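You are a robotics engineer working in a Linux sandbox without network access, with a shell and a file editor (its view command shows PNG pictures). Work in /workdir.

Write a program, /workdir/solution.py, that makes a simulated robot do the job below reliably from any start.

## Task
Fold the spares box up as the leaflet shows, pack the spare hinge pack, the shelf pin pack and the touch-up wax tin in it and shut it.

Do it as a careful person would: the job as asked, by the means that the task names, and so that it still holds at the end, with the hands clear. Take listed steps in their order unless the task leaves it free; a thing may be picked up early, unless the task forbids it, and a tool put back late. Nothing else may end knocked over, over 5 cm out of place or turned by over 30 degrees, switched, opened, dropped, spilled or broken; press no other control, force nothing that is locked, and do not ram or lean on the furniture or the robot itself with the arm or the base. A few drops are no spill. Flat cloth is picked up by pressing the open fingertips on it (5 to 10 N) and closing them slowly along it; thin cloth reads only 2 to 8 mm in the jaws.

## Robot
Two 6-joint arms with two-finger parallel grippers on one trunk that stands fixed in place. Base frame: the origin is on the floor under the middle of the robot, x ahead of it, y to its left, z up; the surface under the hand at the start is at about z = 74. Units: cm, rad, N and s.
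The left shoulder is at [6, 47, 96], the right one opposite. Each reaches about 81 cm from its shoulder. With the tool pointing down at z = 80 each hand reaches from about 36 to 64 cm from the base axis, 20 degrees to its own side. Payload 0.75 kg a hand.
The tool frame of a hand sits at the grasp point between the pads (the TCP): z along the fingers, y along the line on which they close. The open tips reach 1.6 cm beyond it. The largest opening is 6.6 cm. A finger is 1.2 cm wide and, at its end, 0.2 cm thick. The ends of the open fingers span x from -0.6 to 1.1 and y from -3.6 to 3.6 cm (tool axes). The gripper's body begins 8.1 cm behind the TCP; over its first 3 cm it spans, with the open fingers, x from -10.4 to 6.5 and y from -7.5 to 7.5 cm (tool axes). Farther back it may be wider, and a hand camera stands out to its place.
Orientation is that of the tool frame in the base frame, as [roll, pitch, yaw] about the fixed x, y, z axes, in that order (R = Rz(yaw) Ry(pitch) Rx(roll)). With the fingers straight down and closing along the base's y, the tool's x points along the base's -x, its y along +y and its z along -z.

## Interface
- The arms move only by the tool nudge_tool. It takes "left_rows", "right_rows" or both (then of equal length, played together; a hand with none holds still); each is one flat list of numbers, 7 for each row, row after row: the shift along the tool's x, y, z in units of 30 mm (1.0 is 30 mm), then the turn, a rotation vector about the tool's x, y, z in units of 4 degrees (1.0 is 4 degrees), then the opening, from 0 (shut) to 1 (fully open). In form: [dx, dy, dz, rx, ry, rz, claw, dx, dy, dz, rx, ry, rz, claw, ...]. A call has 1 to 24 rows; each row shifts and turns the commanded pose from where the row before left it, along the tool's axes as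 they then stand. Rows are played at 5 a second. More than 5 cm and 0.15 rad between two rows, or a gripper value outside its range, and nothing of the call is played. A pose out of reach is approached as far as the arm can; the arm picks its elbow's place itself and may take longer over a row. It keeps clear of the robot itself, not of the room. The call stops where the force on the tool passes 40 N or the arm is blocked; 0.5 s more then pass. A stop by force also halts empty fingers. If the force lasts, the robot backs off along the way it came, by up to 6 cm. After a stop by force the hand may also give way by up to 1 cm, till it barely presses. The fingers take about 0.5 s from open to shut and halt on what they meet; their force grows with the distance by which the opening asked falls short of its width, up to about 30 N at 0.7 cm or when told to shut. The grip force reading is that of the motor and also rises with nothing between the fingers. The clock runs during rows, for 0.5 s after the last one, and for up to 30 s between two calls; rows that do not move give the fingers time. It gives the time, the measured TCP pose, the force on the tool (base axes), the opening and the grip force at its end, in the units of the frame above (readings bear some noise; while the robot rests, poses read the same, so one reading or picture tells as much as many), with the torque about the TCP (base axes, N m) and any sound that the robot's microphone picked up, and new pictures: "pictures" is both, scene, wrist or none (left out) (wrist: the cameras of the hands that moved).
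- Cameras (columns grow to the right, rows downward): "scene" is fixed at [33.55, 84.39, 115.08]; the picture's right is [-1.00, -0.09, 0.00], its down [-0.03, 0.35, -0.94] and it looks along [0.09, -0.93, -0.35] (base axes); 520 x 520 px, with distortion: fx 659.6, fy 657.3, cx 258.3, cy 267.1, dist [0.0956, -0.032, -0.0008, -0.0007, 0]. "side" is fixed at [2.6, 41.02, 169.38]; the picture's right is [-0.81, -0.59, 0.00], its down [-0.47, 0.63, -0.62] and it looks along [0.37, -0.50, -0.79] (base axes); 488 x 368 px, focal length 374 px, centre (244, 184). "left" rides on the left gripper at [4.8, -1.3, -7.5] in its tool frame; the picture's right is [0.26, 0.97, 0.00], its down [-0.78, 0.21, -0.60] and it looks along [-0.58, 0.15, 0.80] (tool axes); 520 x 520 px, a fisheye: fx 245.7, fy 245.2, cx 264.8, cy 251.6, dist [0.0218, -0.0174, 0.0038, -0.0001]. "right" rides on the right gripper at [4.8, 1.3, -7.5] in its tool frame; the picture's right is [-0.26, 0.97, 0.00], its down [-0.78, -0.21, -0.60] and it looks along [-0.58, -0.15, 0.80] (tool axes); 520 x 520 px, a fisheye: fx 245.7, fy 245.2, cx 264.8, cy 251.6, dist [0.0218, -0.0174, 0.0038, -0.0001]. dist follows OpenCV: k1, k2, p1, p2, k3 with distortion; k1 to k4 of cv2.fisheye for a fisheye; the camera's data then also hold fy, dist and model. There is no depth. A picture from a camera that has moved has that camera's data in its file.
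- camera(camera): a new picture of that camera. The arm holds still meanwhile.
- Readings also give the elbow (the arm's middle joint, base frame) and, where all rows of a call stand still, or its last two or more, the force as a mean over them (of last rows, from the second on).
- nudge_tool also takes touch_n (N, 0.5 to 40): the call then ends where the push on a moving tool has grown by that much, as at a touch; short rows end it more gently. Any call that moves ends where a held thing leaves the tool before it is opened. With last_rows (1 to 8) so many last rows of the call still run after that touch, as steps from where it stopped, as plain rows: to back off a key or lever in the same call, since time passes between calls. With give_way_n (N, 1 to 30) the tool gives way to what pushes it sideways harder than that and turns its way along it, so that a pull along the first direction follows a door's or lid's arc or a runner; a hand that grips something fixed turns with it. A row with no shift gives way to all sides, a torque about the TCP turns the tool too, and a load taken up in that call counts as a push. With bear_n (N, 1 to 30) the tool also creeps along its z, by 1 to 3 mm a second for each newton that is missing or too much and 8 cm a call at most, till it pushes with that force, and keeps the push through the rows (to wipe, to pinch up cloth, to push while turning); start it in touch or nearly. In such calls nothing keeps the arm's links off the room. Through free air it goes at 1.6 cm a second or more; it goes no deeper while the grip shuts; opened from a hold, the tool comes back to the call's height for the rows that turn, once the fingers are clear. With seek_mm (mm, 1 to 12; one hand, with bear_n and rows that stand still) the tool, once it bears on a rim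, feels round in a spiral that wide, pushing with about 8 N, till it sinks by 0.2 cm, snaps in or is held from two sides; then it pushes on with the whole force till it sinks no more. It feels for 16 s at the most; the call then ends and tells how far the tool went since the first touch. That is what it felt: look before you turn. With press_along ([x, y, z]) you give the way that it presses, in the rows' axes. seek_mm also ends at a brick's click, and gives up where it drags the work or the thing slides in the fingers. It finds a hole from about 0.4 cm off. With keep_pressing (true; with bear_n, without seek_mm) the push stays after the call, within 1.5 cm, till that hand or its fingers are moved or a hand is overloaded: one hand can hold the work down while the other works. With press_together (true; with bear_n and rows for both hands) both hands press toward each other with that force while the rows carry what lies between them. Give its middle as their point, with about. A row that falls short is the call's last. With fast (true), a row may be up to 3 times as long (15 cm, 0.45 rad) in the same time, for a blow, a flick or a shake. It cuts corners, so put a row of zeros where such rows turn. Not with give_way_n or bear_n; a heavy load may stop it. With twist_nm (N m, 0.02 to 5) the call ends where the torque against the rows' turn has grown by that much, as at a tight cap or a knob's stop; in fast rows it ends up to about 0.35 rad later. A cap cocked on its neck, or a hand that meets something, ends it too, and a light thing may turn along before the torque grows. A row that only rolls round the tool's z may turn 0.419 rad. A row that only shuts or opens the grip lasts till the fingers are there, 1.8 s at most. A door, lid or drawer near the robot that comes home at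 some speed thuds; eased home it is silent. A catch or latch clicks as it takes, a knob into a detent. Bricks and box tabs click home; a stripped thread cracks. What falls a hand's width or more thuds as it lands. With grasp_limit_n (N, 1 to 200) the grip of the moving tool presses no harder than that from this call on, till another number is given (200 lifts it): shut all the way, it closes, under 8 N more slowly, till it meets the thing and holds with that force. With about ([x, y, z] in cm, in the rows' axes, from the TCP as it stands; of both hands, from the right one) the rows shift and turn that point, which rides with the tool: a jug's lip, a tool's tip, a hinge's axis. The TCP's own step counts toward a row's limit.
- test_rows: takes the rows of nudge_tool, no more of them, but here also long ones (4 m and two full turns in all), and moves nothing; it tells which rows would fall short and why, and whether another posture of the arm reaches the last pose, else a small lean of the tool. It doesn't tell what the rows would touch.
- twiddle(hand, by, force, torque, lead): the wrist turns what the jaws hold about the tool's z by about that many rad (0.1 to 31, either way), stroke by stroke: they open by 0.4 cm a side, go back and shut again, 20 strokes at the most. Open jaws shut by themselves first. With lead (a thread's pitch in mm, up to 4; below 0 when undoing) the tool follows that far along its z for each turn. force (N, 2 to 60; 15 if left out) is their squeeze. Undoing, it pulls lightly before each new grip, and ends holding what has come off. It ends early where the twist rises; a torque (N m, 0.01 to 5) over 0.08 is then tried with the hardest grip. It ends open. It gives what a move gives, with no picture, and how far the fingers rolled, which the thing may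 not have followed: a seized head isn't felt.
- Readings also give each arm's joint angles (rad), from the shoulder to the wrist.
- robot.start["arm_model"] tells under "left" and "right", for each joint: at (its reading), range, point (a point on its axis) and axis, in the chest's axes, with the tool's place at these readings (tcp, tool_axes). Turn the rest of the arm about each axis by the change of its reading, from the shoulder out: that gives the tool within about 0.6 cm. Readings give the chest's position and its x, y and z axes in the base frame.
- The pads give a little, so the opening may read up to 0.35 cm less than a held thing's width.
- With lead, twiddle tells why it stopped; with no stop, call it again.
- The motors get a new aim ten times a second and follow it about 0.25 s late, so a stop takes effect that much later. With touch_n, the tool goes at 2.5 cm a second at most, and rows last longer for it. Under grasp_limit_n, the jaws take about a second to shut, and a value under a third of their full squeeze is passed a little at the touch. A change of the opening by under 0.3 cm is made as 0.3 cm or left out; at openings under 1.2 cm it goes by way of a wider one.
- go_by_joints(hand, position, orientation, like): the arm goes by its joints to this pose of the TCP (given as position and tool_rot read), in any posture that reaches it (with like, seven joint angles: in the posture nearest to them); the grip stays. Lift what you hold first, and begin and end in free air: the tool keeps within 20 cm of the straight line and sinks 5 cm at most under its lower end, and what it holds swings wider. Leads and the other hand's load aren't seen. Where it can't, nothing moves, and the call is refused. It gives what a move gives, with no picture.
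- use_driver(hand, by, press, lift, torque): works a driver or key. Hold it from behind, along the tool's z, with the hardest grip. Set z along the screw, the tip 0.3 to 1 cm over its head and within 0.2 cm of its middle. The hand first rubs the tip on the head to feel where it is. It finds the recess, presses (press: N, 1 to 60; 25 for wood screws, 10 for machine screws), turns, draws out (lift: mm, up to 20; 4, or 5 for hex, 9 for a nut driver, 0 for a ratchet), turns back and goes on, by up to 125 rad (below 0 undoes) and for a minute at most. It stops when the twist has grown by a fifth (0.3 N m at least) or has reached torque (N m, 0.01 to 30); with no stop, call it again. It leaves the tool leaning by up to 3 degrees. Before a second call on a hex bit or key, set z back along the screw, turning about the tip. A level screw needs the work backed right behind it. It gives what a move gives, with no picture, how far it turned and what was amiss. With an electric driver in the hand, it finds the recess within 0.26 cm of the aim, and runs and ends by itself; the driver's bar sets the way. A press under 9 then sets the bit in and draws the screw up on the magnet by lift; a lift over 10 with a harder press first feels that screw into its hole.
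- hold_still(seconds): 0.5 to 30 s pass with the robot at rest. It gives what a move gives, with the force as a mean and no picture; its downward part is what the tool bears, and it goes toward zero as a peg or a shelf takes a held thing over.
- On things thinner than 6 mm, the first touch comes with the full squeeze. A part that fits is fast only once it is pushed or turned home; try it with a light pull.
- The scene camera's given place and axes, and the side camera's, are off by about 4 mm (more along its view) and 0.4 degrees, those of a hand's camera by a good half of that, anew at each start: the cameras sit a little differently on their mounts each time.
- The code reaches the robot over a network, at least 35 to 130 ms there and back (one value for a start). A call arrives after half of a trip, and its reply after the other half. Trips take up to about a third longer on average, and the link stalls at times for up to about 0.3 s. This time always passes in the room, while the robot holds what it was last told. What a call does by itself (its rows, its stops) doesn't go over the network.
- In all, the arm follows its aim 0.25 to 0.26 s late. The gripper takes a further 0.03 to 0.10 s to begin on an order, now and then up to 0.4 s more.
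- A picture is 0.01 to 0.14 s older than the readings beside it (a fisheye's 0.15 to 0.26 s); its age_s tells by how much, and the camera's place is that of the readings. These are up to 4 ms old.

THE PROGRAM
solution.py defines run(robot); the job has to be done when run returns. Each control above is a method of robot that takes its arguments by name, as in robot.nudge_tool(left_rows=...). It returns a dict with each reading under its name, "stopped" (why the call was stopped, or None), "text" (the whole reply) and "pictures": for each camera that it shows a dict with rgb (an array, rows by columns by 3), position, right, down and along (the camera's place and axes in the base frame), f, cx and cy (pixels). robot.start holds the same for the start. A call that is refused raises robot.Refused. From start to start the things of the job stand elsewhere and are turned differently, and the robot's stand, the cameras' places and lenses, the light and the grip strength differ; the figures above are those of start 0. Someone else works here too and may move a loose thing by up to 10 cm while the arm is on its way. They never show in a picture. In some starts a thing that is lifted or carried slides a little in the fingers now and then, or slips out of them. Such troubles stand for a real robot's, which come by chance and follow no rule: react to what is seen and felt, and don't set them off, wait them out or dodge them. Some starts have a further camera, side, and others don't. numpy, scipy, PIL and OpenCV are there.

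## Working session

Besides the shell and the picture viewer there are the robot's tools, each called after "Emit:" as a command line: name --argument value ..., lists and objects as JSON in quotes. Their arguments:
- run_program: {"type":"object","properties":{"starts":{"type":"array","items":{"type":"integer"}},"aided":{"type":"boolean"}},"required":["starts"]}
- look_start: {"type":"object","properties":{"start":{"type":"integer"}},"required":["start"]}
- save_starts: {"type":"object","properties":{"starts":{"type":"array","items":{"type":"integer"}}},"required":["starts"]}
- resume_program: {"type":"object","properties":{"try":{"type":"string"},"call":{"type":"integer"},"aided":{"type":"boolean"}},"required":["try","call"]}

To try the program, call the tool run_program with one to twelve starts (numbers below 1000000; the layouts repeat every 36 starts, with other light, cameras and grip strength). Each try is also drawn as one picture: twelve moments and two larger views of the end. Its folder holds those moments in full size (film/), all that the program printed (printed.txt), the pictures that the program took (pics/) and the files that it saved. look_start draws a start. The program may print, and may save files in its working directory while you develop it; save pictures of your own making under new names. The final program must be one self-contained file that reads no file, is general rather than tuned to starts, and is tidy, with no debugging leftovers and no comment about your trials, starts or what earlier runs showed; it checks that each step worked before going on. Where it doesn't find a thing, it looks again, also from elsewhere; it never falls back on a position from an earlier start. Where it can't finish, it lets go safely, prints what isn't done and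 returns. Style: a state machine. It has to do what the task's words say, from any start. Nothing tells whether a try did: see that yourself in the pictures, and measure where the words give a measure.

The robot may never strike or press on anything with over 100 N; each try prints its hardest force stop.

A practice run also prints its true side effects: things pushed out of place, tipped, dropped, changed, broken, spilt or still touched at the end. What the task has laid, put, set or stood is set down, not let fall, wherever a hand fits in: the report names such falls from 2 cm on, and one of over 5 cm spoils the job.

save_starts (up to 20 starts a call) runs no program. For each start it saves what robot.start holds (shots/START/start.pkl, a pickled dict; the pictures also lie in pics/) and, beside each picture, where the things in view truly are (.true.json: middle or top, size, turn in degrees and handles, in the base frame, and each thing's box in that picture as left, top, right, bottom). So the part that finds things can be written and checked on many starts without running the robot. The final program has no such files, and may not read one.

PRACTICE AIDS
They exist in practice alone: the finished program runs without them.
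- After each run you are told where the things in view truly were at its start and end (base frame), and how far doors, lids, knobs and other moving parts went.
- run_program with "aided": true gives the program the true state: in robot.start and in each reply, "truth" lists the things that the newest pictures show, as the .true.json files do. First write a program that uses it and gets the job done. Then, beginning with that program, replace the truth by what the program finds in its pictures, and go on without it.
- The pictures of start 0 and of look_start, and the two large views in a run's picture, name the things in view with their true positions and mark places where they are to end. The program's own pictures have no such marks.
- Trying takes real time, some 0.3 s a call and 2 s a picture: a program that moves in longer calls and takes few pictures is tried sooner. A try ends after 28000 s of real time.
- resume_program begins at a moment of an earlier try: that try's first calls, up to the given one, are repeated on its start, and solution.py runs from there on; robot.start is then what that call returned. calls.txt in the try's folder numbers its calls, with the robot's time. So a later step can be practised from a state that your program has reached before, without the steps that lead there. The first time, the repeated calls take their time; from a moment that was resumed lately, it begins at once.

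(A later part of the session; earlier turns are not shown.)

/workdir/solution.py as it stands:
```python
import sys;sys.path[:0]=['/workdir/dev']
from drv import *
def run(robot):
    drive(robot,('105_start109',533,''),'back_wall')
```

Emit:
resume_program --try "105_start109" --call 533 --aided true

```text
start 109: the program ran to its end; ended at 1238 s after 73 calls; force stops 0; side effects: none; picture: runs/107_start109/film.png
truly, at the start (base frame, cm): spares box middle [33.0, 1.0, 74.1], turned 14.0 degrees; spare hinge pack middle [36.8, -39.1, 75.2], turned -2.0 degrees; spares box inside top [33.0, 1.2, 74.3], turned 14.0 degrees; shelf pin pack middle [39.2, -27.0, 75.1], turned 11.0 degrees; touch-up wax tin middle [54.0, 29.0, 75.2], turned 139.0 degrees; spares box back wall middle [30.3, 12.0, 74.1], turned to -0.0 degrees (shut 90.0, open 0.0); spares box right side middle [45.0, 3.9, 74.1], turned to 0.0 degrees (shut 90.0, open 0.0); spares box right back ear middle [42.3, 14.8, 74.1], turned to 0.0 degrees (shut 90.0, open 0.0); spares box left side middle [21.1, -1.9, 74.1], turned to 0.0 degrees (shut 90.0, open 0.0); spares box left back ear middle [18.4, 9.0, 74.1], turned to 0.0 degrees (shut 90.0, open 0.0); spares box front wall middle [35.7, -10.0, 74.1], turned to -0.0 degrees (shut 90.0, open 0.0); spares box lid middle [27.8, 22.5, 74.1], turned to 0.0 degrees (shut 90.0, open 0.0); spares box right front ear middle [47.6, -7.0, 74.1], turned to -0.0 degrees (shut 90.0, open 0.0); box leaflet middle [60.7, -1.7, 87.3], turned -88.0 degrees; spares box right lid wing middle [38.6, 25.5, 74.1], turned to 0.0 degrees (shut 90.0, open 0.0); spares box wall top middle [36.4, -12.9, 74.1], turned to -0.0 degrees (shut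 90.0, open 0.0)
truly, at the end (base frame, cm): spares box middle [38.9, -7.9, 74.2], turned 7.0 degrees; spare hinge pack middle [50.9, -50.9, 75.2], turned -2.0 degrees; spares box inside top [38.9, -7.7, 74.3], turned 7.0 degrees; shelf pin pack middle [36.5, -50.6, 75.1], turned 11.0 degrees; touch-up wax tin middle [54.0, 29.0, 75.2], turned 139.0 degrees; spares box wall top middle [39.9, -16.2, 79.5], turned to 81.3 degrees (shut 90.0, open 0.0); spares box inner wall middle [39.9, -15.8, 76.9], turned to 97.9 degrees (shut 90.0, open 0.0); spares box front wall middle [39.9, -16.5, 76.8], turned to 89.5 degrees (shut 90.0, open 0.0); spares box right front ear middle [46.6, -15.4, 76.8], turned to 89.6 degrees (shut 90.0, open 0.0); spares box left front ear middle [33.2, -17.0, 76.8], turned to 89.6 degrees (shut 90.0, open 0.0); spares box right back ear middle [44.5, 1.3, 76.8], turned to 86.7 degrees (shut 90.0, open 0.0); spares box left back ear middle [31.2, -0.3, 76.8], turned to 86.9 degrees (shut 90.0, open 0.0); spares box back wall middle [37.5, 3.3, 74.2], turned to -0.0 degrees (shut 90.0, open 0.0); spares box right side middle [48.5, -6.8, 76.8], turned to 90.2 degrees (shut 90.0, open 0.0); spares box left side middle [29.3, -9.1, 76.8], turned to 90.1 degrees (shut 90.0, open 0.0); spares box lid middle [36.2, 14.1, 74.1], turned to 0.0 degrees (shut 90.0, open 0.0)
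truly, parts that move: spares box back wall turns from 90 (shut) to 0 (open) degrees: -0 at the start, -0.5 to 0.9 on the way, -0 at the end; spares box right side turns from 90 (shut) to 0 (open) degrees: 0 at the start, 0 to 155.3 on the way, 90.2 at the end; spares box right back ear turns from 90 (shut) to 0 (open) degrees: 0 at the start, -59.4 to 145.8 on the way, 86.7 at the end; spares box left side turns from 90 (shut) to 0 (open) degrees: 0 at the start, 0 to 155.4 on the way, 90.1 at the end; spares box left back ear turns from 90 (shut) to 0 (open) degrees: 0 at the start, -60.7 to 145.9 on the way, 86.9 at the end; spares box front wall turns from 90 (shut) to 0 (open) degrees: -0 at the start, -1.2 to 90 on the way, 89.5 at the end; spares box lid turns from 90 (shut) to 0 (open) degrees: 0 at the start, -0.2 to 0.2 on the way, 0 at the end; spares box right front ear turns from 90 (shut) to 0 (open) degrees: -0 at the start, -59.4 to 139.2 on the way, 89.6 at the end
== front_wall #533 t=1082 top=0/23 in=33/8 ns=90/90 nfe=87/86 nbe=88/87 fs=90/90 ffe=84/83 fbe=87/87 @39.2,-8.0,8 e0.1,-0.3,-0
#533 press l
#542 lift_front_wall r
#554   look r 1p q0.68 fw=31/31 top=4/23 in=30/9 @39.0,-8.1,7 e0.1,-0.2,-0
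#554 break_wall_top r
#580   look r 5p q0.68 fw=25/26 top=58/67 in=17/7 @38.9,-8.0,7 e0.1,-0.1,-0
#580 roll_wall_over r
#587   look r 1p q0.83 top=58/67 in=16/7 @39.0,-8.0,7 e0.2,-0.1,-0
#606   look r 1p q0.71 fw=90/90 @39.1,-8.1,7 e0.2,-0.2,-0
END fw=90/90 top=80/81 in=100/98 ns=90/90 nfe=90/90 nbe=89/87 fs=89/90 ffe=90/90 fbe=88/87 @39.1,-8.1,7 e0.2,-0.2,-0 606 96
END 606 96 gap 180
```

```bash
cd /workdir; cat build.sh; ./build.sh; python3 -m pyflakes solution.py 2>&1 | head; awk 'length>120' solution.py | wc -l; python3 -c "import solution"; cp solution.py cand_108.py
```

```text
#!/bin/bash
cd /workdir; cat src/[a-g]_*.py > ${1:-solution.py}
python3.13: No module named pyflakes
0
```

Emit:
run_program --starts '[120,121,122,123,124,125,126,127,128,129,130,131]'

```text
start 120: the program ran to its end; ended at 1891 s after 861 calls; force stops 0; side effects: none; picture: runs/108_start120/film.png
truly, at the start (base frame, cm): spares box middle [36.3, -12.0, 74.1], turned 1.0 degrees; spare hinge pack middle [52.5, -31.2, 75.2], turned 58.0 degrees; spares box inside top [36.3, -11.8, 74.3], turned 1.0 degrees; shelf pin pack middle [34.6, -37.8, 75.1], turned -33.0 degrees; touch-up wax tin middle [53.0, 34.8, 75.2], turned -87.0 degrees; spares box inner wall middle [36.7, -29.2, 74.1], turned to -0.0 degrees (shut 90.0, open 0.0); spares box wall top middle [36.7, -26.3, 74.1], turned to -0.0 degrees (shut 90.0, open 0.0); spares box front wall middle [36.6, -23.3, 74.1], turned to -0.0 degrees (shut 90.0, open 0.0); spares box left front ear middle [24.3, -23.5, 74.1], turned to -0.0 degrees (shut 90.0, open 0.0); spares box back wall middle [36.1, -0.6, 74.1], turned to -0.0 degrees (shut 90.0, open 0.0); spares box lid middle [35.8, 10.1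, 74.1], turned to 0.0 degrees (shut 90.0, open 0.0); spares box right front ear middle [48.9, -22.9, 74.1], turned to -0.0 degrees (shut 90.0, open 0.0); spares box left back ear middle [23.8, -1.0, 74.1], turned to 0.0 degrees (shut 90.0, open 0.0); spares box right back ear middle [48.4, -0.4, 74.1], turned to 0.0 degrees (shut 90.0, open 0.0); spares box left lid wing middle [24.6, 10.2, 74.1], turned to 0.0 degrees (shut 90.0, open 0.0); spares box right lid wing middle [47.1, 10.7, 74.1], turned to 0.0 degrees (shut 90.0, open 0.0)
truly, at the end (base frame, cm): spares box middle [38.0, -8.1, 74.1], turned -3.0 degrees; spare hinge pack middle [41.6, -8.3, 75.5], turned 87.0 degrees; spares box inside top [38.0, -7.9, 74.3], turned -3.0 degrees; shelf pin pack middle [33.9, -11.1, 75.4], turned 87.0 degrees; touch-up wax tin middle [34.2, -4.2, 75.5], turned -163.0 degrees; spares box wall top middle [37.5, -16.4, 79.5], turned to 82.2 degrees (shut 90.0, open 0.0); spares box left front ear middle [30.8, -16.0, 76.8], turned to 89.6 degrees (shut 90.0, open 0.0); spares box front wall middle [37.5, -16.8, 76.8], turned to 89.5 degrees (shut 90.0, open 0.0); spares box inner wall middle [37.5, -16.0, 76.9], turned to 96.9 degrees (shut 90.0, open 0.0); spares box lid flap middle [37.5, -15.6, 76.6], turned to 85.4 degrees (shut 90.0, open 0.0); spares box right front ear middle [44.2, -16.8, 76.8], turned to 89.6 degrees (shut 90.0, open 0.0); spares box lid middle [38.0, -7.4, 79.1], turned to 94.4 degrees (shut 90.0, open 0.0); spares box left side middle [28.4, -7.5, 76.8], turned to 89.8 degrees (shut 90.0, open 0.0); spares box left lid wing middle [28.9, -7.1, 77.1], turned to 92.7 degrees (shut 90.0, open 0.0); spares box right side middle [47.7, -8.7,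 76.8], turned to 89.6 degrees (shut 90.0, open 0.0); spares box right lid wing middle [47.2, -8.2, 77.1], turned to 90.3 degrees (shut 90.0, open 0.0)
truly, parts that move: spares box inner wall turns from 90 (shut) to 0 (open) degrees: -0 at the start, -0 to 109.8 on the way, 96.9 at the end; spares box wall top turns from 90 (shut) to 0 (open) degrees: -0 at the start, -0 to 105.5 on the way, 82.2 at the end; spares box front wall turns from 90 (shut) to 0 (open) degrees: -0 at the start, -0.7 to 90.5 on the way, 89.5 at the end; spares box left front ear turns from 90 (shut) to 0 (open) degrees: -0 at the start, -60 to 141.2 on the way, 89.6 at the end; spares box back wall turns from 90 (shut) to 0 (open) degrees: -0 at the start, -0.5 to 90.5 on the way, 87.7 at the end; spares box lid turns from 90 (shut) to 0 (open) degrees: 0 at the start, -1.8 to 94.4 on the way, 94.4 at the end; spares box right front ear turns from 90 (shut) to 0 (open) degrees: -0 at the start, -27.5 to 146.9 on the way, 89.6 at the end; spares box left back ear turns from 90 (shut) to 0 (open) degrees: 0 at the start, -59.9 to 144.5 on the way, 89.5 at the end

start 121: the program ran to its end; ended at 1886 s after 885 calls; force stops 1, the hardest at 40 N; side effects: none; picture: runs/108_start121/film.png
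truly, at the start (base frame, cm): spares box middle [43.3, -8.9, 74.1], turned 15.0 degrees; spare hinge pack middle [54.2, -34.3, 75.2], turned 38.0 degrees; spares box inside top [43.2, -8.7, 74.3], turned 15.0 degrees; shelf pin pack middle [30.1, -32.1, 75.1], turned 115.0 degrees; touch-up wax tin middle [41.2, 35.4, 75.2], turned 143.0 degrees; spares box inner wall middle [47.8, -25.5, 74.1], turned to -0.0 degrees (shut 90.0, open 0.0); spares box wall top middle [47.0, -22.7, 74.1], turned to -0.0 degrees (shut 90.0, open 0.0); spares box lid middle [37.5, 12.5, 74.1], turned to 0.0 degrees (shut 90.0, open 0.0); spares box front wall middle [46.2, -19.8, 74.1], turned to -0.0 degrees (shut 90.0, open 0.0); spares box left lid wing middle [26.6, 9.9, 74.1], turned to 0.0 degrees (shut 90.0, open 0.0); spares box back wall middle [40.3, 2.1, 74.1], turned to -0.0 degrees (shut 90.0, open 0.0); spares box left front ear middle [34.3, -23.0, 74.1], turned to -0.0 degrees (shut 90.0, open 0.0); spares box left back ear middle [28.5, -1.2, 74.1], turned to 0.0 degrees (shut 90.0, open 0.0); spares box lid flap middle [34.8, 22.5, 74.1], turned to 0.0 degrees (shut 90.0, open 0.0); spares box right lid wing middle [48.3, 15.7, 74.1], turned to 0.0 degrees (shut 90.0, open 0.0); spares box right front ear middle [58.1, -16.5, 74.1], turned to -0.0 degrees (shut 90.0, open 0.0)
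truly, at the end (base frame, cm): spares box middle [39.7, -7.5, 74.1], turned -3.0 degrees; spare hinge pack middle [43.5, -7.5, 75.5], turned 87.0 degrees; spares box inside top [39.7, -7.3, 74.3], turned -3.0 degrees; shelf pin pack middle [35.7, -10.7, 75.4], turned 86.0 degrees; touch-up wax tin middle [36.0, -3.7, 75.5], turned 73.0 degrees; spares box wall top middle [39.2, -15.8, 79.5], turned to 82.9 degrees (shut 90.0, open 0.0); spares box left front ear middle [32.5, -15.4, 76.8], turned to 89.6 degrees (shut 90.0, open 0.0); spares box front wall middle [39.2, -16.1, 76.8], turned to 89.5 degrees (shut 90.0, open 0.0); spares box inner wall middle [39.2, -15.4, 76.9], turned to 96.3 degrees (shut 90.0, open 0.0); spares box lid flap middle [39.2, -15.0, 76.6], turned to 85.4 degrees (shut 90.0, open 0.0); spares box right front ear middle [45.9, -16.2, 76.8], turned to 89.6 degrees (shut 90.0, open 0.0); spares box left side middle [30.0, -6.9, 76.8], turned to 89.7 degrees (shut 90.0, open 0.0); spares box lid middle [39.7, -6.8, 79.1], turned to 94.4 degrees (shut 90.0, open 0.0); spares box left lid wing middle [30.6, -6.5, 77.0], turned to 91.3 degrees (shut 90.0, open 0.0); spares box right side middle [49.3, -8.0, 76.8], turned to 89.6 degrees (shut 90.0, open 0.0); spares box right lid wing middle [48.9, -7.6, 77.0], turned to 90.6 degrees (shut 90.0, open 0.0)
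truly, parts that move: spares box inner wall turns from 90 (shut) to 0 (open) degrees: -0 at the start, -0 to 109.2 on the way, 96.3 at the end; spares box wall top turns from 90 (shut) to 0 (open) degrees: -0 at the start, -0 to 107.2 on the way, 82.9 at the end; spares box lid turns from 90 (shut) to 0 (open) degrees: 0 at the start, -1.5 to 94.4 on the way, 94.4 at the end; spares box front wall turns from 90 (shut) to 0 (open) degrees: -0 at the start, -1.2 to 90 on the way, 89.5 at the end; spares box left lid wing turns from 90 (shut) to 0 (open) degrees: 0 at the start, 0 to 153.9 on the way, 91.3 at the end; spares box back wall turns from 90 (shut) to 0 (open) degrees: -0 at the start, -0.2 to 90.5 on the way, 87.9 at the end; spares box left front ear turns from 90 (shut) to 0 (open) degrees: -0 at the start, -47.8 to 142.5 on the way, 89.6 at the end; spares box left back ear turns from 90 (shut) to 0 (open) degrees: 0 at the start, -47.7 to 143.6 on the way, 89.5 at the end
sides: the box has been moved
crease_inner_wall: stopped in row 13 (right hand): the force on the tool passed its limit at 40 N (the readings are from after the stop); the commanded pose is now the measured one

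start 122: the program ran to its end; ended at 2000 s after 908 calls; force stops 0; side effects: none; picture: runs/108_start122/film.png
truly, at the start (base frame, cm): spares box middle [29.4, -15.1, 74.1], turned -12.0 degrees; spare hinge pack middle [31.3, -45.2, 75.2], turned -39.0 degrees; spares box inside top [29.4, -14.9, 74.3], turned -12.0 degrees; shelf pin pack middle [44.6, -35.2, 75.1], turned -19.0 degrees; touch-up wax tin middle [27.9, 33.7, 75.2], turned -158.0 degrees; spares box back wall middle [31.7, -4.0, 74.1], turned to -0.0 degrees (shut 90.0, open 0.0); spares box left back ear middle [19.6, -1.6, 74.1], turned to 0.0 degrees (shut 90.0, open 0.0); spares box inner wall middle [25.9, -32.0, 74.1], turned to -0.0 degrees (shut 90.0, open 0.0); spares box lid middle [33.9, 6.6, 74.1], turned to 0.0 degrees (shut 90.0, open 0.0); spares box left side middle [17.3, -12.6, 74.1], turned to 0.0 degrees (shut 90.0, open 0.0); spares box wall top middle [26.5, -29.1, 74.1], turned to -0.0 degrees (shut 90.0, open 0.0); spares box left lid wing middle [22.9, 9.2, 74.1], turned to 0.0 degrees (shut 90.0, open 0.0); spares box right back ear middle [43.7, -6.5, 74.1], turned to 0.0 degrees (shut 90.0, open 0.0); spares box front wall middle [27.1, -26.2, 74.1], turned to -0.0 degrees (shut 90.0, open 0.0); spares box right front ear middle [39.2, -28.6, 74.1], turned to -0.0 degrees (shut 90.0, open 0.0); spares box right side middle [41.5, -17.6, 74.1], turned to 0.0 degrees (shut 90.0, open 0.0)
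truly, at the end (base frame, cm): spares box middle [38.1, -4.5, 74.1], turned 0.0 degrees; spare hinge pack middle [41.8, -4.3, 75.5], turned 90.0 degrees; spares box inside top [38.1, -4.3, 74.3], turned 0.0 degrees; shelf pin pack middle [34.2, -7.7, 75.4], turned 90.0 degrees; touch-up wax tin middle [34.2, -0.9, 75.5], turned 137.0 degrees; spares box wall top middle [38.1, -12.8, 79.5], turned to 82.9 degrees (shut 90.0, open 0.0); spares box left front ear middle [31.3, -12.8, 76.8], turned to 89.6 degrees (shut 90.0, open 0.0); spares box front wall middle [38.1, -13.1, 76.8], turned to 89.5 degrees (shut 90.0, open 0.0); spares box inner wall middle [38.1, -12.4, 76.9], turned to 96.2 degrees (shut 90.0, open 0.0); spares box lid flap middle [38.1, -12.0, 76.7], turned to 85.7 degrees (shut 90.0, open 0.0); spares box left side middle [28.4, -4.4, 76.8], turned to 89.6 degrees (shut 90.0, open 0.0); spares box left lid wing middle [29.0, -4.0, 77.1], turned to 93.1 degrees (shut 90.0, open 0.0); spares box lid middle [38.1, -3.8, 79.2], turned to 94.1 degrees (shut 90.0, open 0.0); spares box left back ear middle [31.4, 3.9, 76.8], turned to 89.5 degrees (shut 90.0, open 0.0); spares box back wall middle [38.1, 4.3, 76.8], turned to 87.7 degrees (shut 90.0, open 0.0); spares box right side middle [47.8, -4.5, 76.8], turned to 89.6 degrees (shut 90.0, open 0.0)
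truly, parts that move: spares box back wall turns from 90 (shut) to 0 (open) degrees: -0 at the start, -0.4 to 90.5 on the way, 87.7 at the end; spares box left back ear turns from 90 (shut) to 0 (open) degrees: 0 at the start, -61.8 to 142.5 on the way, 89.5 at the end; spares box inner wall turns from 90 (shut) to 0 (open) degrees: -0 at the start, -0 to 109.2 on the way, 96.2 at the end; spares box lid turns from 90 (shut) to 0 (open) degrees: 0 at the start, -1.7 to 94.1 on the way, 94.1 at the end; spares box left side turns from 90 (shut) to 0 (open) degrees: 0 at the start, 0 to 155.7 on the way, 89.6 at the end; spares box wall top turns from 90 (shut) to 0 (open) degrees: -0 at the start, -0.3 to 104 on the way, 82.9 at the end; spares box left lid wing turns from 90 (shut) to 0 (open) degrees: 0 at the start, 0 to 157.2 on the way, 93.1 at the end; spares box right back ear turns from 90 (shut) to 0 (open) degrees: 0 at the start, -32 to 144.8 on the way, 89.5 at the end

start 123: the program ran to its end; ended at 1940 s after 913 calls; force stops 0; side effects: none; picture: runs/108_start123/film.png
truly, at the start (base frame, cm): spares box middle [41.2, -15.9, 74.1], turned 25.0 degrees; spare hinge pack middle [54.2, -40.2, 75.2], turned -63.0 degrees; spares box inside top [41.1, -15.7, 74.3], turned 25.0 degrees; shelf pin pack middle [30.0, -42.4, 75.1], turned 71.0 degrees; touch-up wax tin middle [48.4, 27.5, 75.2], turned 35.0 degrees; spares box lid middle [32.0, 4.2, 74.1], turned to 0.0 degrees (shut 90.0, open 0.0); spares box back wall middle [36.5, -5.6, 74.1], turned to -0.0 degrees (shut 90.0, open 0.0); spares box left front ear middle [34.7, -31.2, 74.1], turned to -0.0 degrees (shut 90.0, open 0.0); spares box right lid wing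 middle [42.0, 9.3, 74.1], turned to 0.0 degrees (shut 90.0, open 0.0); spares box right back ear middle [47.7, -0.5, 74.1], turned to 0.0 degrees (shut 90.0, open 0.0); spares box left lid wing middle [21.6, -0.1, 74.1], turned to 0.0 degrees (shut 90.0, open 0.0); spares box lid flap middle [27.6, 13.7, 74.1], turned to 0.0 degrees (shut 90.0, open 0.0); spares box left back ear middle [25.3, -10.8, 74.1], turned to 0.0 degrees (shut 90.0, open 0.0); spares box inner wall middle [48.4, -31.5, 74.1], turned to -0.0 degrees (shut 90.0, open 0.0); spares box wall top middle [47.2, -28.9, 74.1], turned to -0.0 degrees (shut 90.0, open 0.0); spares box left side middle [30.0, -21.0, 74.1], turned to 0.0 degrees (shut 90.0, open 0.0)
truly, at the end (base frame, cm): spares box middle [38.4, -6.5, 74.1], turned 5.0 degrees; spare hinge pack middle [42.0, -6.3, 75.5], turned 95.0 degrees; spares box inside top [38.4, -6.3, 74.3], turned 5.0 degrees; shelf pin pack middle [35.0, -10.3, 75.4], turned 95.0 degrees; touch-up wax tin middle [34.2, -2.9, 75.5], turned -69.0 degrees; spares box wall top middle [39.1, -14.8, 79.5], turned to 81.7 degrees (shut 90.0, open 0.0); spares box left front ear middle [32.3, -15.4, 76.8], turned to 89.6 degrees (shut 90.0, open 0.0); spares box front wall middle [39.1, -15.2, 76.8], turned to 89.5 degrees (shut 90.0, open 0.0); spares box inner wall middle [39.0, -14.5, 76.9], turned to 97.5 degrees (shut 90.0, open 0.0); spares box lid flap middle [39.0, -14.0, 76.6], turned to 85.5 degrees (shut 90.0, open 0.0); spares box left side middle [28.7, -7.3, 76.8], turned to 89.6 degrees (shut 90.0, open 0.0); spares box left lid wing middle [29.3, -6.8, 77.1], turned to 93.4 degrees (shut 90.0, open 0.0); spares box lid middle [38.3, -5.8, 79.1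], turned to 94.3 degrees (shut 90.0, open 0.0); spares box right side middle [48.0, -5.7, 76.8], turned to 89.6 degrees (shut 90.0, open 0.0); spares box back wall middle [37.7, 2.2, 76.8], turned to 87.9 degrees (shut 90.0, open 0.0); spares box left back ear middle [31.0, 1.2, 76.8], turned to 89.5 degrees (shut 90.0, open 0.0)
truly, parts that move: spares box lid turns from 90 (shut) to 0 (open) degrees: 0 at the start, -2.1 to 94.3 on the way, 94.3 at the end; spares box back wall turns from 90 (shut) to 0 (open) degrees: -0 at the start, -0.5 to 90.5 on the way, 87.9 at the end; spares box left front ear turns from 90 (shut) to 0 (open) degrees: -0 at the start, -51.3 to 140.2 on the way, 89.6 at the end; spares box right lid wing turns from 90 (shut) to 0 (open) degrees: 0 at the start, 0 to 156.9 on the way, 92.7 at the end; spares box right back ear turns from 90 (shut) to 0 (open) degrees: 0 at the start, -27.9 to 142.1 on the way, 89.5 at the end; spares box left lid wing turns from 90 (shut) to 0 (open) degrees: 0 at the start, 0 to 157.1 on the way, 93.4 at the end; spares box lid flap turns from 90 (shut) to 0 (open) degrees: 0 at the start, -13.5 to 124.9 on the way, 85.5 at the end; spares box left back ear turns from 90 (shut) to 0 (open) degrees: 0 at the start, -51.3 to 144.1 on the way, 89.5 at the end
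ears: can't make out the near front ear

start 124: the program ran to its end; ended at 2160 s after 978 calls; force stops 0; side effects: none; picture: runs/108_start124/film.png
truly, at the start (base frame, cm): spares box middle [37.0, -13.6, 74.1], turned -10.0 degrees; spare hinge pack middle [35.1, -39.8, 75.2], turned 116.0 degrees; spares box inside top [37.0, -13.4, 74.3], turned -10.0 degrees; shelf pin pack middle [52.8, -31.7, 75.1], turned 153.0 degrees; touch-up wax tin middle [32.9, 26.7, 75.2], turned -63.0 degrees; spares box left back ear middle [26.9, -0.3, 74.1], turned to 0.0 degrees (shut 90.0, open 0.0); spares box inner wall middle [33.9, -30.6, 74.1], turned to -0.0 degrees (shut 90.0, open 0.0); spares box left lid wing middle [30.0, 10.6, 74.1], turned to 0.0 degrees (shut 90.0, open 0.0); spares box wall top middle [34.4, -27.7, 74.1], turned to -0.0 degrees (shut 90.0, open 0.0); spares box back wall middle [39.0, -2.4, 74.1], turned to -0.0 degrees (shut 90.0, open 0.0); spares box right front ear middle [47.1, -26.9, 74.1], turned to -0.0 degrees (shut 90.0, open 0.0); spares box front wall middle [34.9, -24.7, 74.1], turned to -0.0 degrees (shut 90.0, open 0.0); spares box left side middle [24.9, -11.4, 74.1], turned to 0.0 degrees (shut 90.0, open 0.0); spares box lid middle [41.0, 8.2, 74.1], turned to 0.0 degrees (shut 90.0, open 0.0); spares box lid flap middle [42.9, 18.4, 74.1], turned to 0.0 degrees (shut 90.0, open 0.0); spares box left front ear middle [22.9, -22.4, 74.1], turned to -0.0 degrees (shut 90.0, open 0.0)
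truly, at the end (base frame, cm): spares box middle [38.4, -4.5, 74.1], turned 2.0 degrees; spare hinge pack middle [41.9, -4.3, 75.5], turned -88.0 degrees; spares box inside top [38.4, -4.4, 74.3], turned 2.0 degrees; shelf pin pack middle [34.5, -8.1, 75.4], turned -87.0 degrees; touch-up wax tin middle [34.6, -0.9, 75.5], turned -147.0 degrees; spares box wall top middle [38.8, -12.9, 79.5], turned to 83.1 degrees (shut 90.0, open 0.0); spares box left front ear middle [32.0, -13.1, 76.8], turned to 89.6 degrees (shut 90.0, open 0.0); spares box front wall middle [38.8, -13.2, 76.8], turned to 89.5 degrees (shut 90.0, open 0.0); spares box inner wall middle [38.7, -12.5, 76.9], turned to 96.1 degrees (shut 90.0, open 0.0); spares box lid flap middle [38.7, -12.0, 77.0], turned to 86.7 degrees (shut 90.0, open 0.0); spares box right front ear middle [45.5, -12.6, 76.8], turned to 89.6 degrees (shut 90.0, open 0.0); spares box left side middle [28.8, -4.9, 76.8], turned to 89.8 degrees (shut 90.0, open 0.0); spares box left lid wing middle [29.3, -4.5, 77.3], turned to 91.0 degrees (shut 90.0, open 0.0); spares box lid middle [38.4, -3.8, 79.3], turned to 93.1 degrees (shut 90.0, open 0.0); spares box left back ear middle [31.4, 3.5, 76.8], turned to 89.5 degrees (shut 90.0, open 0.0); spares box back wall middle [38.1, 4.2, 76.8], turned to 87.6 degrees (shut 90.0, open 0.0)
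truly, parts that move: spares box left back ear turns from 90 (shut) to 0 (open) degrees: 0 at the start, -69.4 to 144 on the way, 89.5 at the end; spares box inner wall turns from 90 (shut) to 0 (open) degrees: -0 at the start, -0 to 109.2 on the way, 96.1 at the end; spares box left lid wing turns from 90 (shut) to 0 (open) degrees: 0 at the start, 0 to 154.5 on the way, 91 at the end; spares box wall top turns from 90 (shut) to 0 (open) degrees: -0 at the start, -0 to 106.3 on the way, 83.1 at the end; spares box back wall turns from 90 (shut) to 0 (open) degrees: -0 at the start, -0.1 to 90.5 on the way, 87.6 at the end; spares box right front ear turns from 90 (shut) to 0 (open) degrees: -0 at the start, -29.5 to 144.8 on the way, 89.6 at the end; spares box front wall turns from 90 (shut) to 0 (open) degrees: -0 at the start, -0.5 to 89.9 on the way, 89.5 at the end; spares box left side turns from 90 (shut) to 0 (open) degrees: 0 at the start, 0 to 158.1 on the way, 89.8 at the end

start 125: the program ran to its end; ended at 1958 s after 918 calls; force stops 0; side effects: none; picture: runs/108_start125/film.png
truly, at the start (base frame, cm): spares box middle [41.3, -3.6, 74.1], turned -9.0 degrees; spare hinge pack middle [61.0, -34.5, 75.2], turned -5.0 degrees; spares box inside top [41.3, -3.5, 74.3], turned -9.0 degrees; shelf pin pack middle [45.0, -40.3, 75.1], turned -68.0 degrees; touch-up wax tin middle [36.6, 37.4, 75.2], turned -105.0 degrees; spares box inner wall middle [38.5, -20.7, 74.1], turned to -0.0 degrees (shut 90.0, open 0.0); spares box wall top middle [39.0, -17.8, 74.1], turned to -0.0 degrees (shut 90.0, open 0.0); spares box front wall middle [39.5, -14.8, 74.1], turned to -0.0 degrees (shut 90.0, open 0.0); spares box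 left back ear middle [30.9, 9.4, 74.1], turned to 0.0 degrees (shut 90.0, open 0.0); spares box right front ear middle [51.6, -16.7, 74.1], turned to -0.0 degrees (shut 90.0, open 0.0); spares box back wall middle [43.1, 7.5, 74.1], turned to -0.0 degrees (shut 90.0, open 0.0); spares box left side middle [29.1, -1.7, 74.1], turned to 0.0 degrees (shut 90.0, open 0.0); spares box left lid wing middle [33.7, 20.3, 74.1], turned to 0.0 degrees (shut 90.0, open 0.0); spares box left front ear middle [27.4, -12.8, 74.1], turned to -0.0 degrees (shut 90.0, open 0.0); spares box lid middle [44.8, 18.2, 74.1], turned to 0.0 degrees (shut 90.0, open 0.0); spares box right side middle [53.4, -5.6, 74.1], turned to 0.0 degrees (shut 90.0, open 0.0)
truly, at the end (base frame, cm): spares box middle [38.8, -4.1, 74.1], turned 0.0 degrees; spare hinge pack middle [42.4, -4.0, 75.5], turned 91.0 degrees; spares box inside top [38.8, -3.9, 74.3], turned 0.0 degrees; shelf pin pack middle [35.0, -7.6, 75.4], turned 90.0 degrees; touch-up wax tin middle [35.0, -0.3, 75.5], turned -167.0 degrees; spares box wall top middle [38.8, -12.5, 79.5], turned to 84.7 degrees (shut 90.0, open 0.0); spares box left front ear middle [32.1, -12.5, 76.8], turned to 89.6 degrees (shut 90.0, open 0.0); spares box front wall middle [38.8, -12.8, 76.8], turned to 89.5 degrees (shut 90.0, open 0.0); spares box inner wall middle [38.8, -12.1, 76.9], turned to 94.5 degrees (shut 90.0, open 0.0); spares box lid flap middle [38.8, -11.6, 76.8], turned to 85.9 degrees (shut 90.0, open 0.0); spares box right front ear middle [45.6, -12.4, 76.8], turned to 89.6 degrees (shut 90.0, open 0.0); spares box left side middle [29.2, -4.1, 76.8], turned to 89.8 degrees (shut 90.0, open 0.0); spares box left lid wing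 middle [29.6, -3.7, 77.1], turned to 90.4 degrees (shut 90.0, open 0.0); spares box lid middle [38.8, -3.4, 79.2], turned to 93.9 degrees (shut 90.0, open 0.0); spares box left back ear middle [32.1, 4.2, 76.8], turned to 89.5 degrees (shut 90.0, open 0.0); spares box back wall middle [38.8, 4.7, 76.8], turned to 87.7 degrees (shut 90.0, open 0.0)
truly, parts that move: spares box inner wall turns from 90 (shut) to 0 (open) degrees: -0 at the start, -0 to 109.3 on the way, 94.5 at the end; spares box wall top turns from 90 (shut) to 0 (open) degrees: -0 at the start, -0 to 104.2 on the way, 84.7 at the end; spares box front wall turns from 90 (shut) to 0 (open) degrees: -0 at the start, -1.1 to 90 on the way, 89.5 at the end; spares box left back ear turns from 90 (shut) to 0 (open) degrees: 0 at the start, -66.3 to 145.2 on the way, 89.5 at the end; spares box right front ear turns from 90 (shut) to 0 (open) degrees: -0 at the start, -28.1 to 146.4 on the way, 89.6 at the end; spares box back wall turns from 90 (shut) to 0 (open) degrees: -0 at the start, -0.3 to 90.5 on the way, 87.7 at the end; spares box left side turns from 90 (shut) to 0 (open) degrees: 0 at the start, 0 to 157.2 on the way, 89.8 at the end; spares box left lid wing turns from 90 (shut) to 0 (open) degrees: 0 at the start, 0 to 152.1 on the way, 90.4 at the end

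start 126: the program ran to its end; ended at 1872 s after 848 calls; force stops 0; side effects: none; picture: runs/108_start126/film.png
truly, at the start (base frame, cm): spares box middle [36.7, -9.2, 74.1], turned 9.0 degrees; spare hinge pack middle [49.9, -36.2, 75.2], turned -118.0 degrees; spares box inside top [36.6, -9.0, 74.3], turned 9.0 degrees; shelf pin pack middle [30.2, -35.1, 75.1], turned 154.0 degrees; touch-up wax tin middle [39.2, 42.9, 75.2], turned -127.0 degrees; spares box inner wall middle [39.3, -26.2, 74.1], turned to -0.0 degrees (shut 90.0, open 0.0); spares box wall top middle [38.8, -23.3, 74.1], turned to -0.0 degrees (shut 90.0, open 0.0); spares box front wall middle [38.4, -20.4, 74.1], turned to -0.0 degrees (shut 90.0, open 0.0); spares box left front ear middle [26.2, -22.1, 74.1], turned to -0.0 degrees (shut 90.0, open 0.0); spares box back wall middle [35.0, 2.0, 74.1], turned to -0.0 degrees (shut 90.0, open 0.0); spares box left back ear middle [22.8, 0.1, 74.1], turned to 0.0 degrees (shut 90.0, open 0.0); spares box left lid wing middle [22.2, 11.4, 74.1], turned to 0.0 degrees (shut 90.0, open 0.0); spares box lid middle [33.4, 12.7, 74.1], turned to 0.0 degrees (shut 90.0, open 0.0); spares box right front ear middle [50.5, -18.5, 74.1], turned to -0.0 degrees (shut 90.0, open 0.0); spares box left side middle [24.5, -11.0, 74.1], turned to 0.0 degrees (shut 90.0, open 0.0); spares box right back ear middle [47.1, 3.8, 74.1], turned to 0.0 degrees (shut 90.0, open 0.0)
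truly, at the end (base frame, cm): spares box middle [38.8, -4.9, 74.1], turned 0.0 degrees; spare hinge pack middle [42.5, -5.0, 75.5], turned -90.0 degrees; spares box inside top [38.8, -4.8, 74.3], turned 0.0 degrees; shelf pin pack middle [35.0, -8.5, 75.4], turned -90.0 degrees; touch-up wax tin middle [34.8, -1.4, 75.5], turned 169.0 degrees; spares box wall top middle [38.7, -13.3, 79.5], turned to 82.8 degrees (shut 90.0, open 0.0); spares box left front ear middle [32.0, -13.2, 76.8], turned to 89.6 degrees (shut 90.0, open 0.0); spares box front wall middle [38.7, -13.6, 76.8], turned to 89.5 degrees (shut 90.0, open 0.0); spares box inner wall middle [38.7, -12.9, 76.9], turned to 96.4 degrees (shut 90.0, open 0.0); spares box lid flap middle [38.7, -12.5, 76.7], turned to 85.7 degrees (shut 90.0, open 0.0); spares box right front ear middle [45.5, -13.3, 76.8], turned to 89.6 degrees (shut 90.0, open 0.0); spares box left side middle [29.1, -4.9, 76.8], turned to 89.8 degrees (shut 90.0, open 0.0); spares box left lid wing middle [29.6, -4.4, 77.1], turned to 91.1 degrees (shut 90.0, open 0.0); spares box lid middle [38.8, -4.2, 79.2], turned to 94.1 degrees (shut 90.0, open 0.0); spares box left back ear middle [32.1, 3.5, 76.8], turned to 89.5 degrees (shut 90.0, open 0.0); spares box back wall middle [38.8, 3.8, 76.8], turned to 87.7 degrees (shut 90.0, open 0.0)
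truly, parts that move: spares box inner wall turns from 90 (shut) to 0 (open) degrees: -0 at the start, -0 to 109.3 on the way, 96.4 at the end; spares box wall top turns from 90 (shut) to 0 (open) degrees: -0 at the start, -0.2 to 105.9 on the way, 82.8 at the end; spares box front wall turns from 90 (shut) to 0 (open) degrees: -0 at the start, -0.5 to 90.5 on the way, 89.5 at the end; spares box left front ear turns from 90 (shut) to 0 (open) degrees: -0 at the start, -68.9 to 144 on the way, 89.6 at the end; spares box back wall turns from 90 (shut) to 0 (open) degrees: -0 at the start, -0.1 to 90.5 on the way, 87.7 at the end; spares box left back ear turns from 90 (shut) to 0 (open) degrees: 0 at the start, -68.9 to 147.2 on the way, 89.5 at the end; spares box left lid wing turns from 90 (shut) to 0 (open) degrees: 0 at the start, 0 to 153.6 on the way, 91.1 at the end; spares box lid turns from 90 (shut) to 0 (open) degrees: 0 at the start, -1.8 to 94.1 on the way, 94.1 at the end

start 127: the program ran to its end; ended at 1891 s after 884 calls; force stops 0; side effects: none; picture: runs/108_start127/film.png
truly, at the start (base frame, cm): spares box middle [40.7, -16.9, 74.1], turned -8.0 degrees; spare hinge pack middle [59.2, -48.0, 75.2], turned -142.0 degrees; spares box inside top [40.8, -16.8, 74.3], turned -8.0 degrees; shelf pin pack middle [63.5, -34.4, 75.1], turned -111.0 degrees; touch-up wax tin middle [38.8, 38.4, 75.2], turned -74.0 degrees; spares box left lid wing middle [32.7, 6.9, 74.1], turned to 0.0 degrees (shut 90.0, open 0.0); spares box left back ear middle [30.1, -4.1, 74.1], turned to 0.0 degrees (shut 90.0, open 0.0); spares box inner wall middle [38.3, -34.0, 74.1], turned to -0.0 degrees (shut 90.0, open 0.0); spares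 box wall top middle [38.7, -31.1, 74.1], turned to -0.0 degrees (shut 90.0, open 0.0); spares box front wall middle [39.2, -28.1, 74.1], turned to -0.0 degrees (shut 90.0, open 0.0); spares box lid middle [43.8, 5.0, 74.1], turned to 0.0 degrees (shut 90.0, open 0.0); spares box right front ear middle [51.4, -29.8, 74.1], turned to -0.0 degrees (shut 90.0, open 0.0); spares box back wall middle [42.3, -5.7, 74.1], turned to -0.0 degrees (shut 90.0, open 0.0); spares box left front ear middle [27.0, -26.4, 74.1], turned to -0.0 degrees (shut 90.0, open 0.0); spares box left side middle [28.5, -15.2, 74.1], turned to 0.0 degrees (shut 90.0, open 0.0); spares box lid flap middle [45.3, 15.2, 74.1], turned to 0.0 degrees (shut 90.0, open 0.0)
truly, at the end (base frame, cm): spares box middle [38.2, -7.1, 74.1], turned -4.0 degrees; spare hinge pack middle [41.8, -7.1, 75.5], turned -94.0 degrees; spares box inside top [38.2, -6.9, 74.3], turned -4.0 degrees; shelf pin pack middle [34.1, -10.3, 75.4], turned -94.0 degrees; touch-up wax tin middle [34.8, -3.2, 75.5], turned -153.0 degrees; spares box wall top middle [37.6, -15.4, 79.5], turned to 81.7 degrees (shut 90.0, open 0.0); spares box left front ear middle [30.9, -14.9, 76.8], turned to 89.6 degrees (shut 90.0, open 0.0); spares box front wall middle [37.6, -15.7, 76.8], turned to 89.5 degrees (shut 90.0, open 0.0); spares box inner wall middle [37.7, -15.0, 76.9], turned to 97.4 degrees (shut 90.0, open 0.0); spares box lid flap middle [37.7, -14.6, 76.7], turned to 85.9 degrees (shut 90.0, open 0.0); spares box right front ear middle [44.4, -15.9, 76.8], turned to 89.6 degrees (shut 90.0, open 0.0); spares box lid middle [38.3, -6.4, 79.2], turned to 94.0 degrees (shut 90.0, open 0.0); spares box left side middle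 [28.6, -6.4, 76.8], turned to 89.6 degrees (shut 90.0, open 0.0); spares box left lid wing middle [29.2, -6.0, 77.1], turned to 92.2 degrees (shut 90.0, open 0.0); spares box right lid wing middle [47.3, -7.3, 77.1], turned to 94.6 degrees (shut 90.0, open 0.0); spares box right side middle [47.9, -7.7, 76.8], turned to 89.6 degrees (shut 90.0, open 0.0)
truly, parts that move: spares box left lid wing turns from 90 (shut) to 0 (open) degrees: 0 at the start, 0 to 154.7 on the way, 92.2 at the end; spares box left back ear turns from 90 (shut) to 0 (open) degrees: 0 at the start, -67.7 to 143.1 on the way, 89.5 at the end; spares box inner wall turns from 90 (shut) to 0 (open) degrees: -0 at the start, -0 to 109.9 on the way, 97.4 at the end; spares box wall top turns from 90 (shut) to 0 (open) degrees: -0 at the start, -0 to 106.9 on the way, 81.7 at the end; spares box front wall turns from 90 (shut) to 0 (open) degrees: -0 at the start, -0.7 to 90.5 on the way, 89.5 at the end; spares box lid turns from 90 (shut) to 0 (open) degrees: 0 at the start, -1.5 to 94 on the way, 94 at the end; spares box right front ear turns from 90 (shut) to 0 (open) degrees: -0 at the start, -36.7 to 147.2 on the way, 89.6 at the end; spares box back wall turns from 90 (shut) to 0 (open) degrees: -0 at the start, -0.2 to 90.5 on the way, 87.8 at the end

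start 128: the program ran to its end; ended at 2043 s after 962 calls; force stops 0; side effects: none; picture: runs/108_start128/film.png
truly, at the start (base frame, cm): spares box middle [45.5, -1.0, 74.1], turned -179.0 degrees; spare hinge pack middle [74.0, -42.7, 75.2], turned 28.0 degrees; spares box inside top [45.5, -1.1, 74.3], turned -179.0 degrees; shelf pin pack middle [33.3, -40.6, 75.1], turned 68.0 degrees; touch-up wax tin middle [40.3, 36.6, 75.2], turned -94.0 degrees; spares box right lid wing middle [34.8, -23.7, 74.1], turned to 0.0 degrees (shut 90.0, open 0.0); spares box lid flap middle [46.4, -33.4, 74.1], turned to 0.0 degrees (shut 90.0, open 0.0); spares box lid middle [46.1, -23.1, 74.1], turned to 0.0 degrees (shut 90.0, open 0.0); spares box right front ear middle [32.9, 10.0, 74.1], turned to -0.0 degrees (shut 90.0, open 0.0); spares box right side middle [33.2, -1.3, 74.1], turned to 0.0 degrees (shut 90.0, open 0.0); spares box right back ear middle [33.5, -12.5, 74.1], turned to 0.0 degrees (shut 90.0, open 0.0); spares box back wall middle [45.8, -12.3, 74.1], turned to -0.0 degrees (shut 90.0, open 0.0); spares box left lid wing middle [57.4, -23.1, 74.1], turned to 0.0 degrees (shut 90.0, open 0.0); spares box front wall middle [45.2, 10.4, 74.1], turned to -0.0 degrees (shut 90.0, open 0.0); spares box wall top middle [45.2, 13.4, 74.1], turned to -0.0 degrees (shut 90.0, open 0.0); spares box inner wall middle [45.1, 16.3, 74.1], turned to -0.0 degrees (shut 90.0, open 0.0)
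truly, at the end (base frame, cm): spares box middle [34.6, 1.3, 74.1], turned 176.0 degrees; spare hinge pack middle [38.0, 1.1, 75.5], turned 87.0 degrees; spares box inside top [34.5, 1.1, 74.3], turned 176.0 degrees; shelf pin pack middle [31.2, 5.4, 75.4], turned 86.0 degrees; touch-up wax tin middle [30.7, -2.3, 75.5], turned 175.0 degrees; spares box wall top middle [35.1, 9.6, 79.5], turned to 82.4 degrees (shut 90.0, open 0.0); spares box front wall middle [35.1, 10.0, 76.8], turned to 89.5 degrees (shut 90.0, open 0.0); spares box inner wall middle [35.1, 9.3, 76.9], turned to 96.8 degrees (shut 90.0, open 0.0); spares box lid flap middle [35.1, 8.8, 76.7], turned to 85.7 degrees (shut 90.0, open 0.0); spares box back wall middle [34.0, -7.4, 76.8], turned to 87.7 degrees (shut 90.0, open 0.0); spares box left front ear middle [41.8, 9.2, 76.8], turned to 89.6 degrees (shut 90.0, open 0.0); spares box right back ear middle [27.3, -6.6, 76.8], turned to 89.5 degrees (shut 90.0, open 0.0); spares box left back ear middle [40.7, -7.5, 76.8], turned to 89.5 degrees (shut 90.0, open 0.0); spares box right side middle [24.9, 1.9, 76.8], turned to 89.8 degrees (shut 90.0, open 0.0); spares box lid middle [34.5, 0.6, 79.2], turned to 94.1 degrees (shut 90.0, open 0.0); spares box right lid wing middle [25.5, 1.5, 77.1], turned to 93.7 degrees (shut 90.0, open 0.0)
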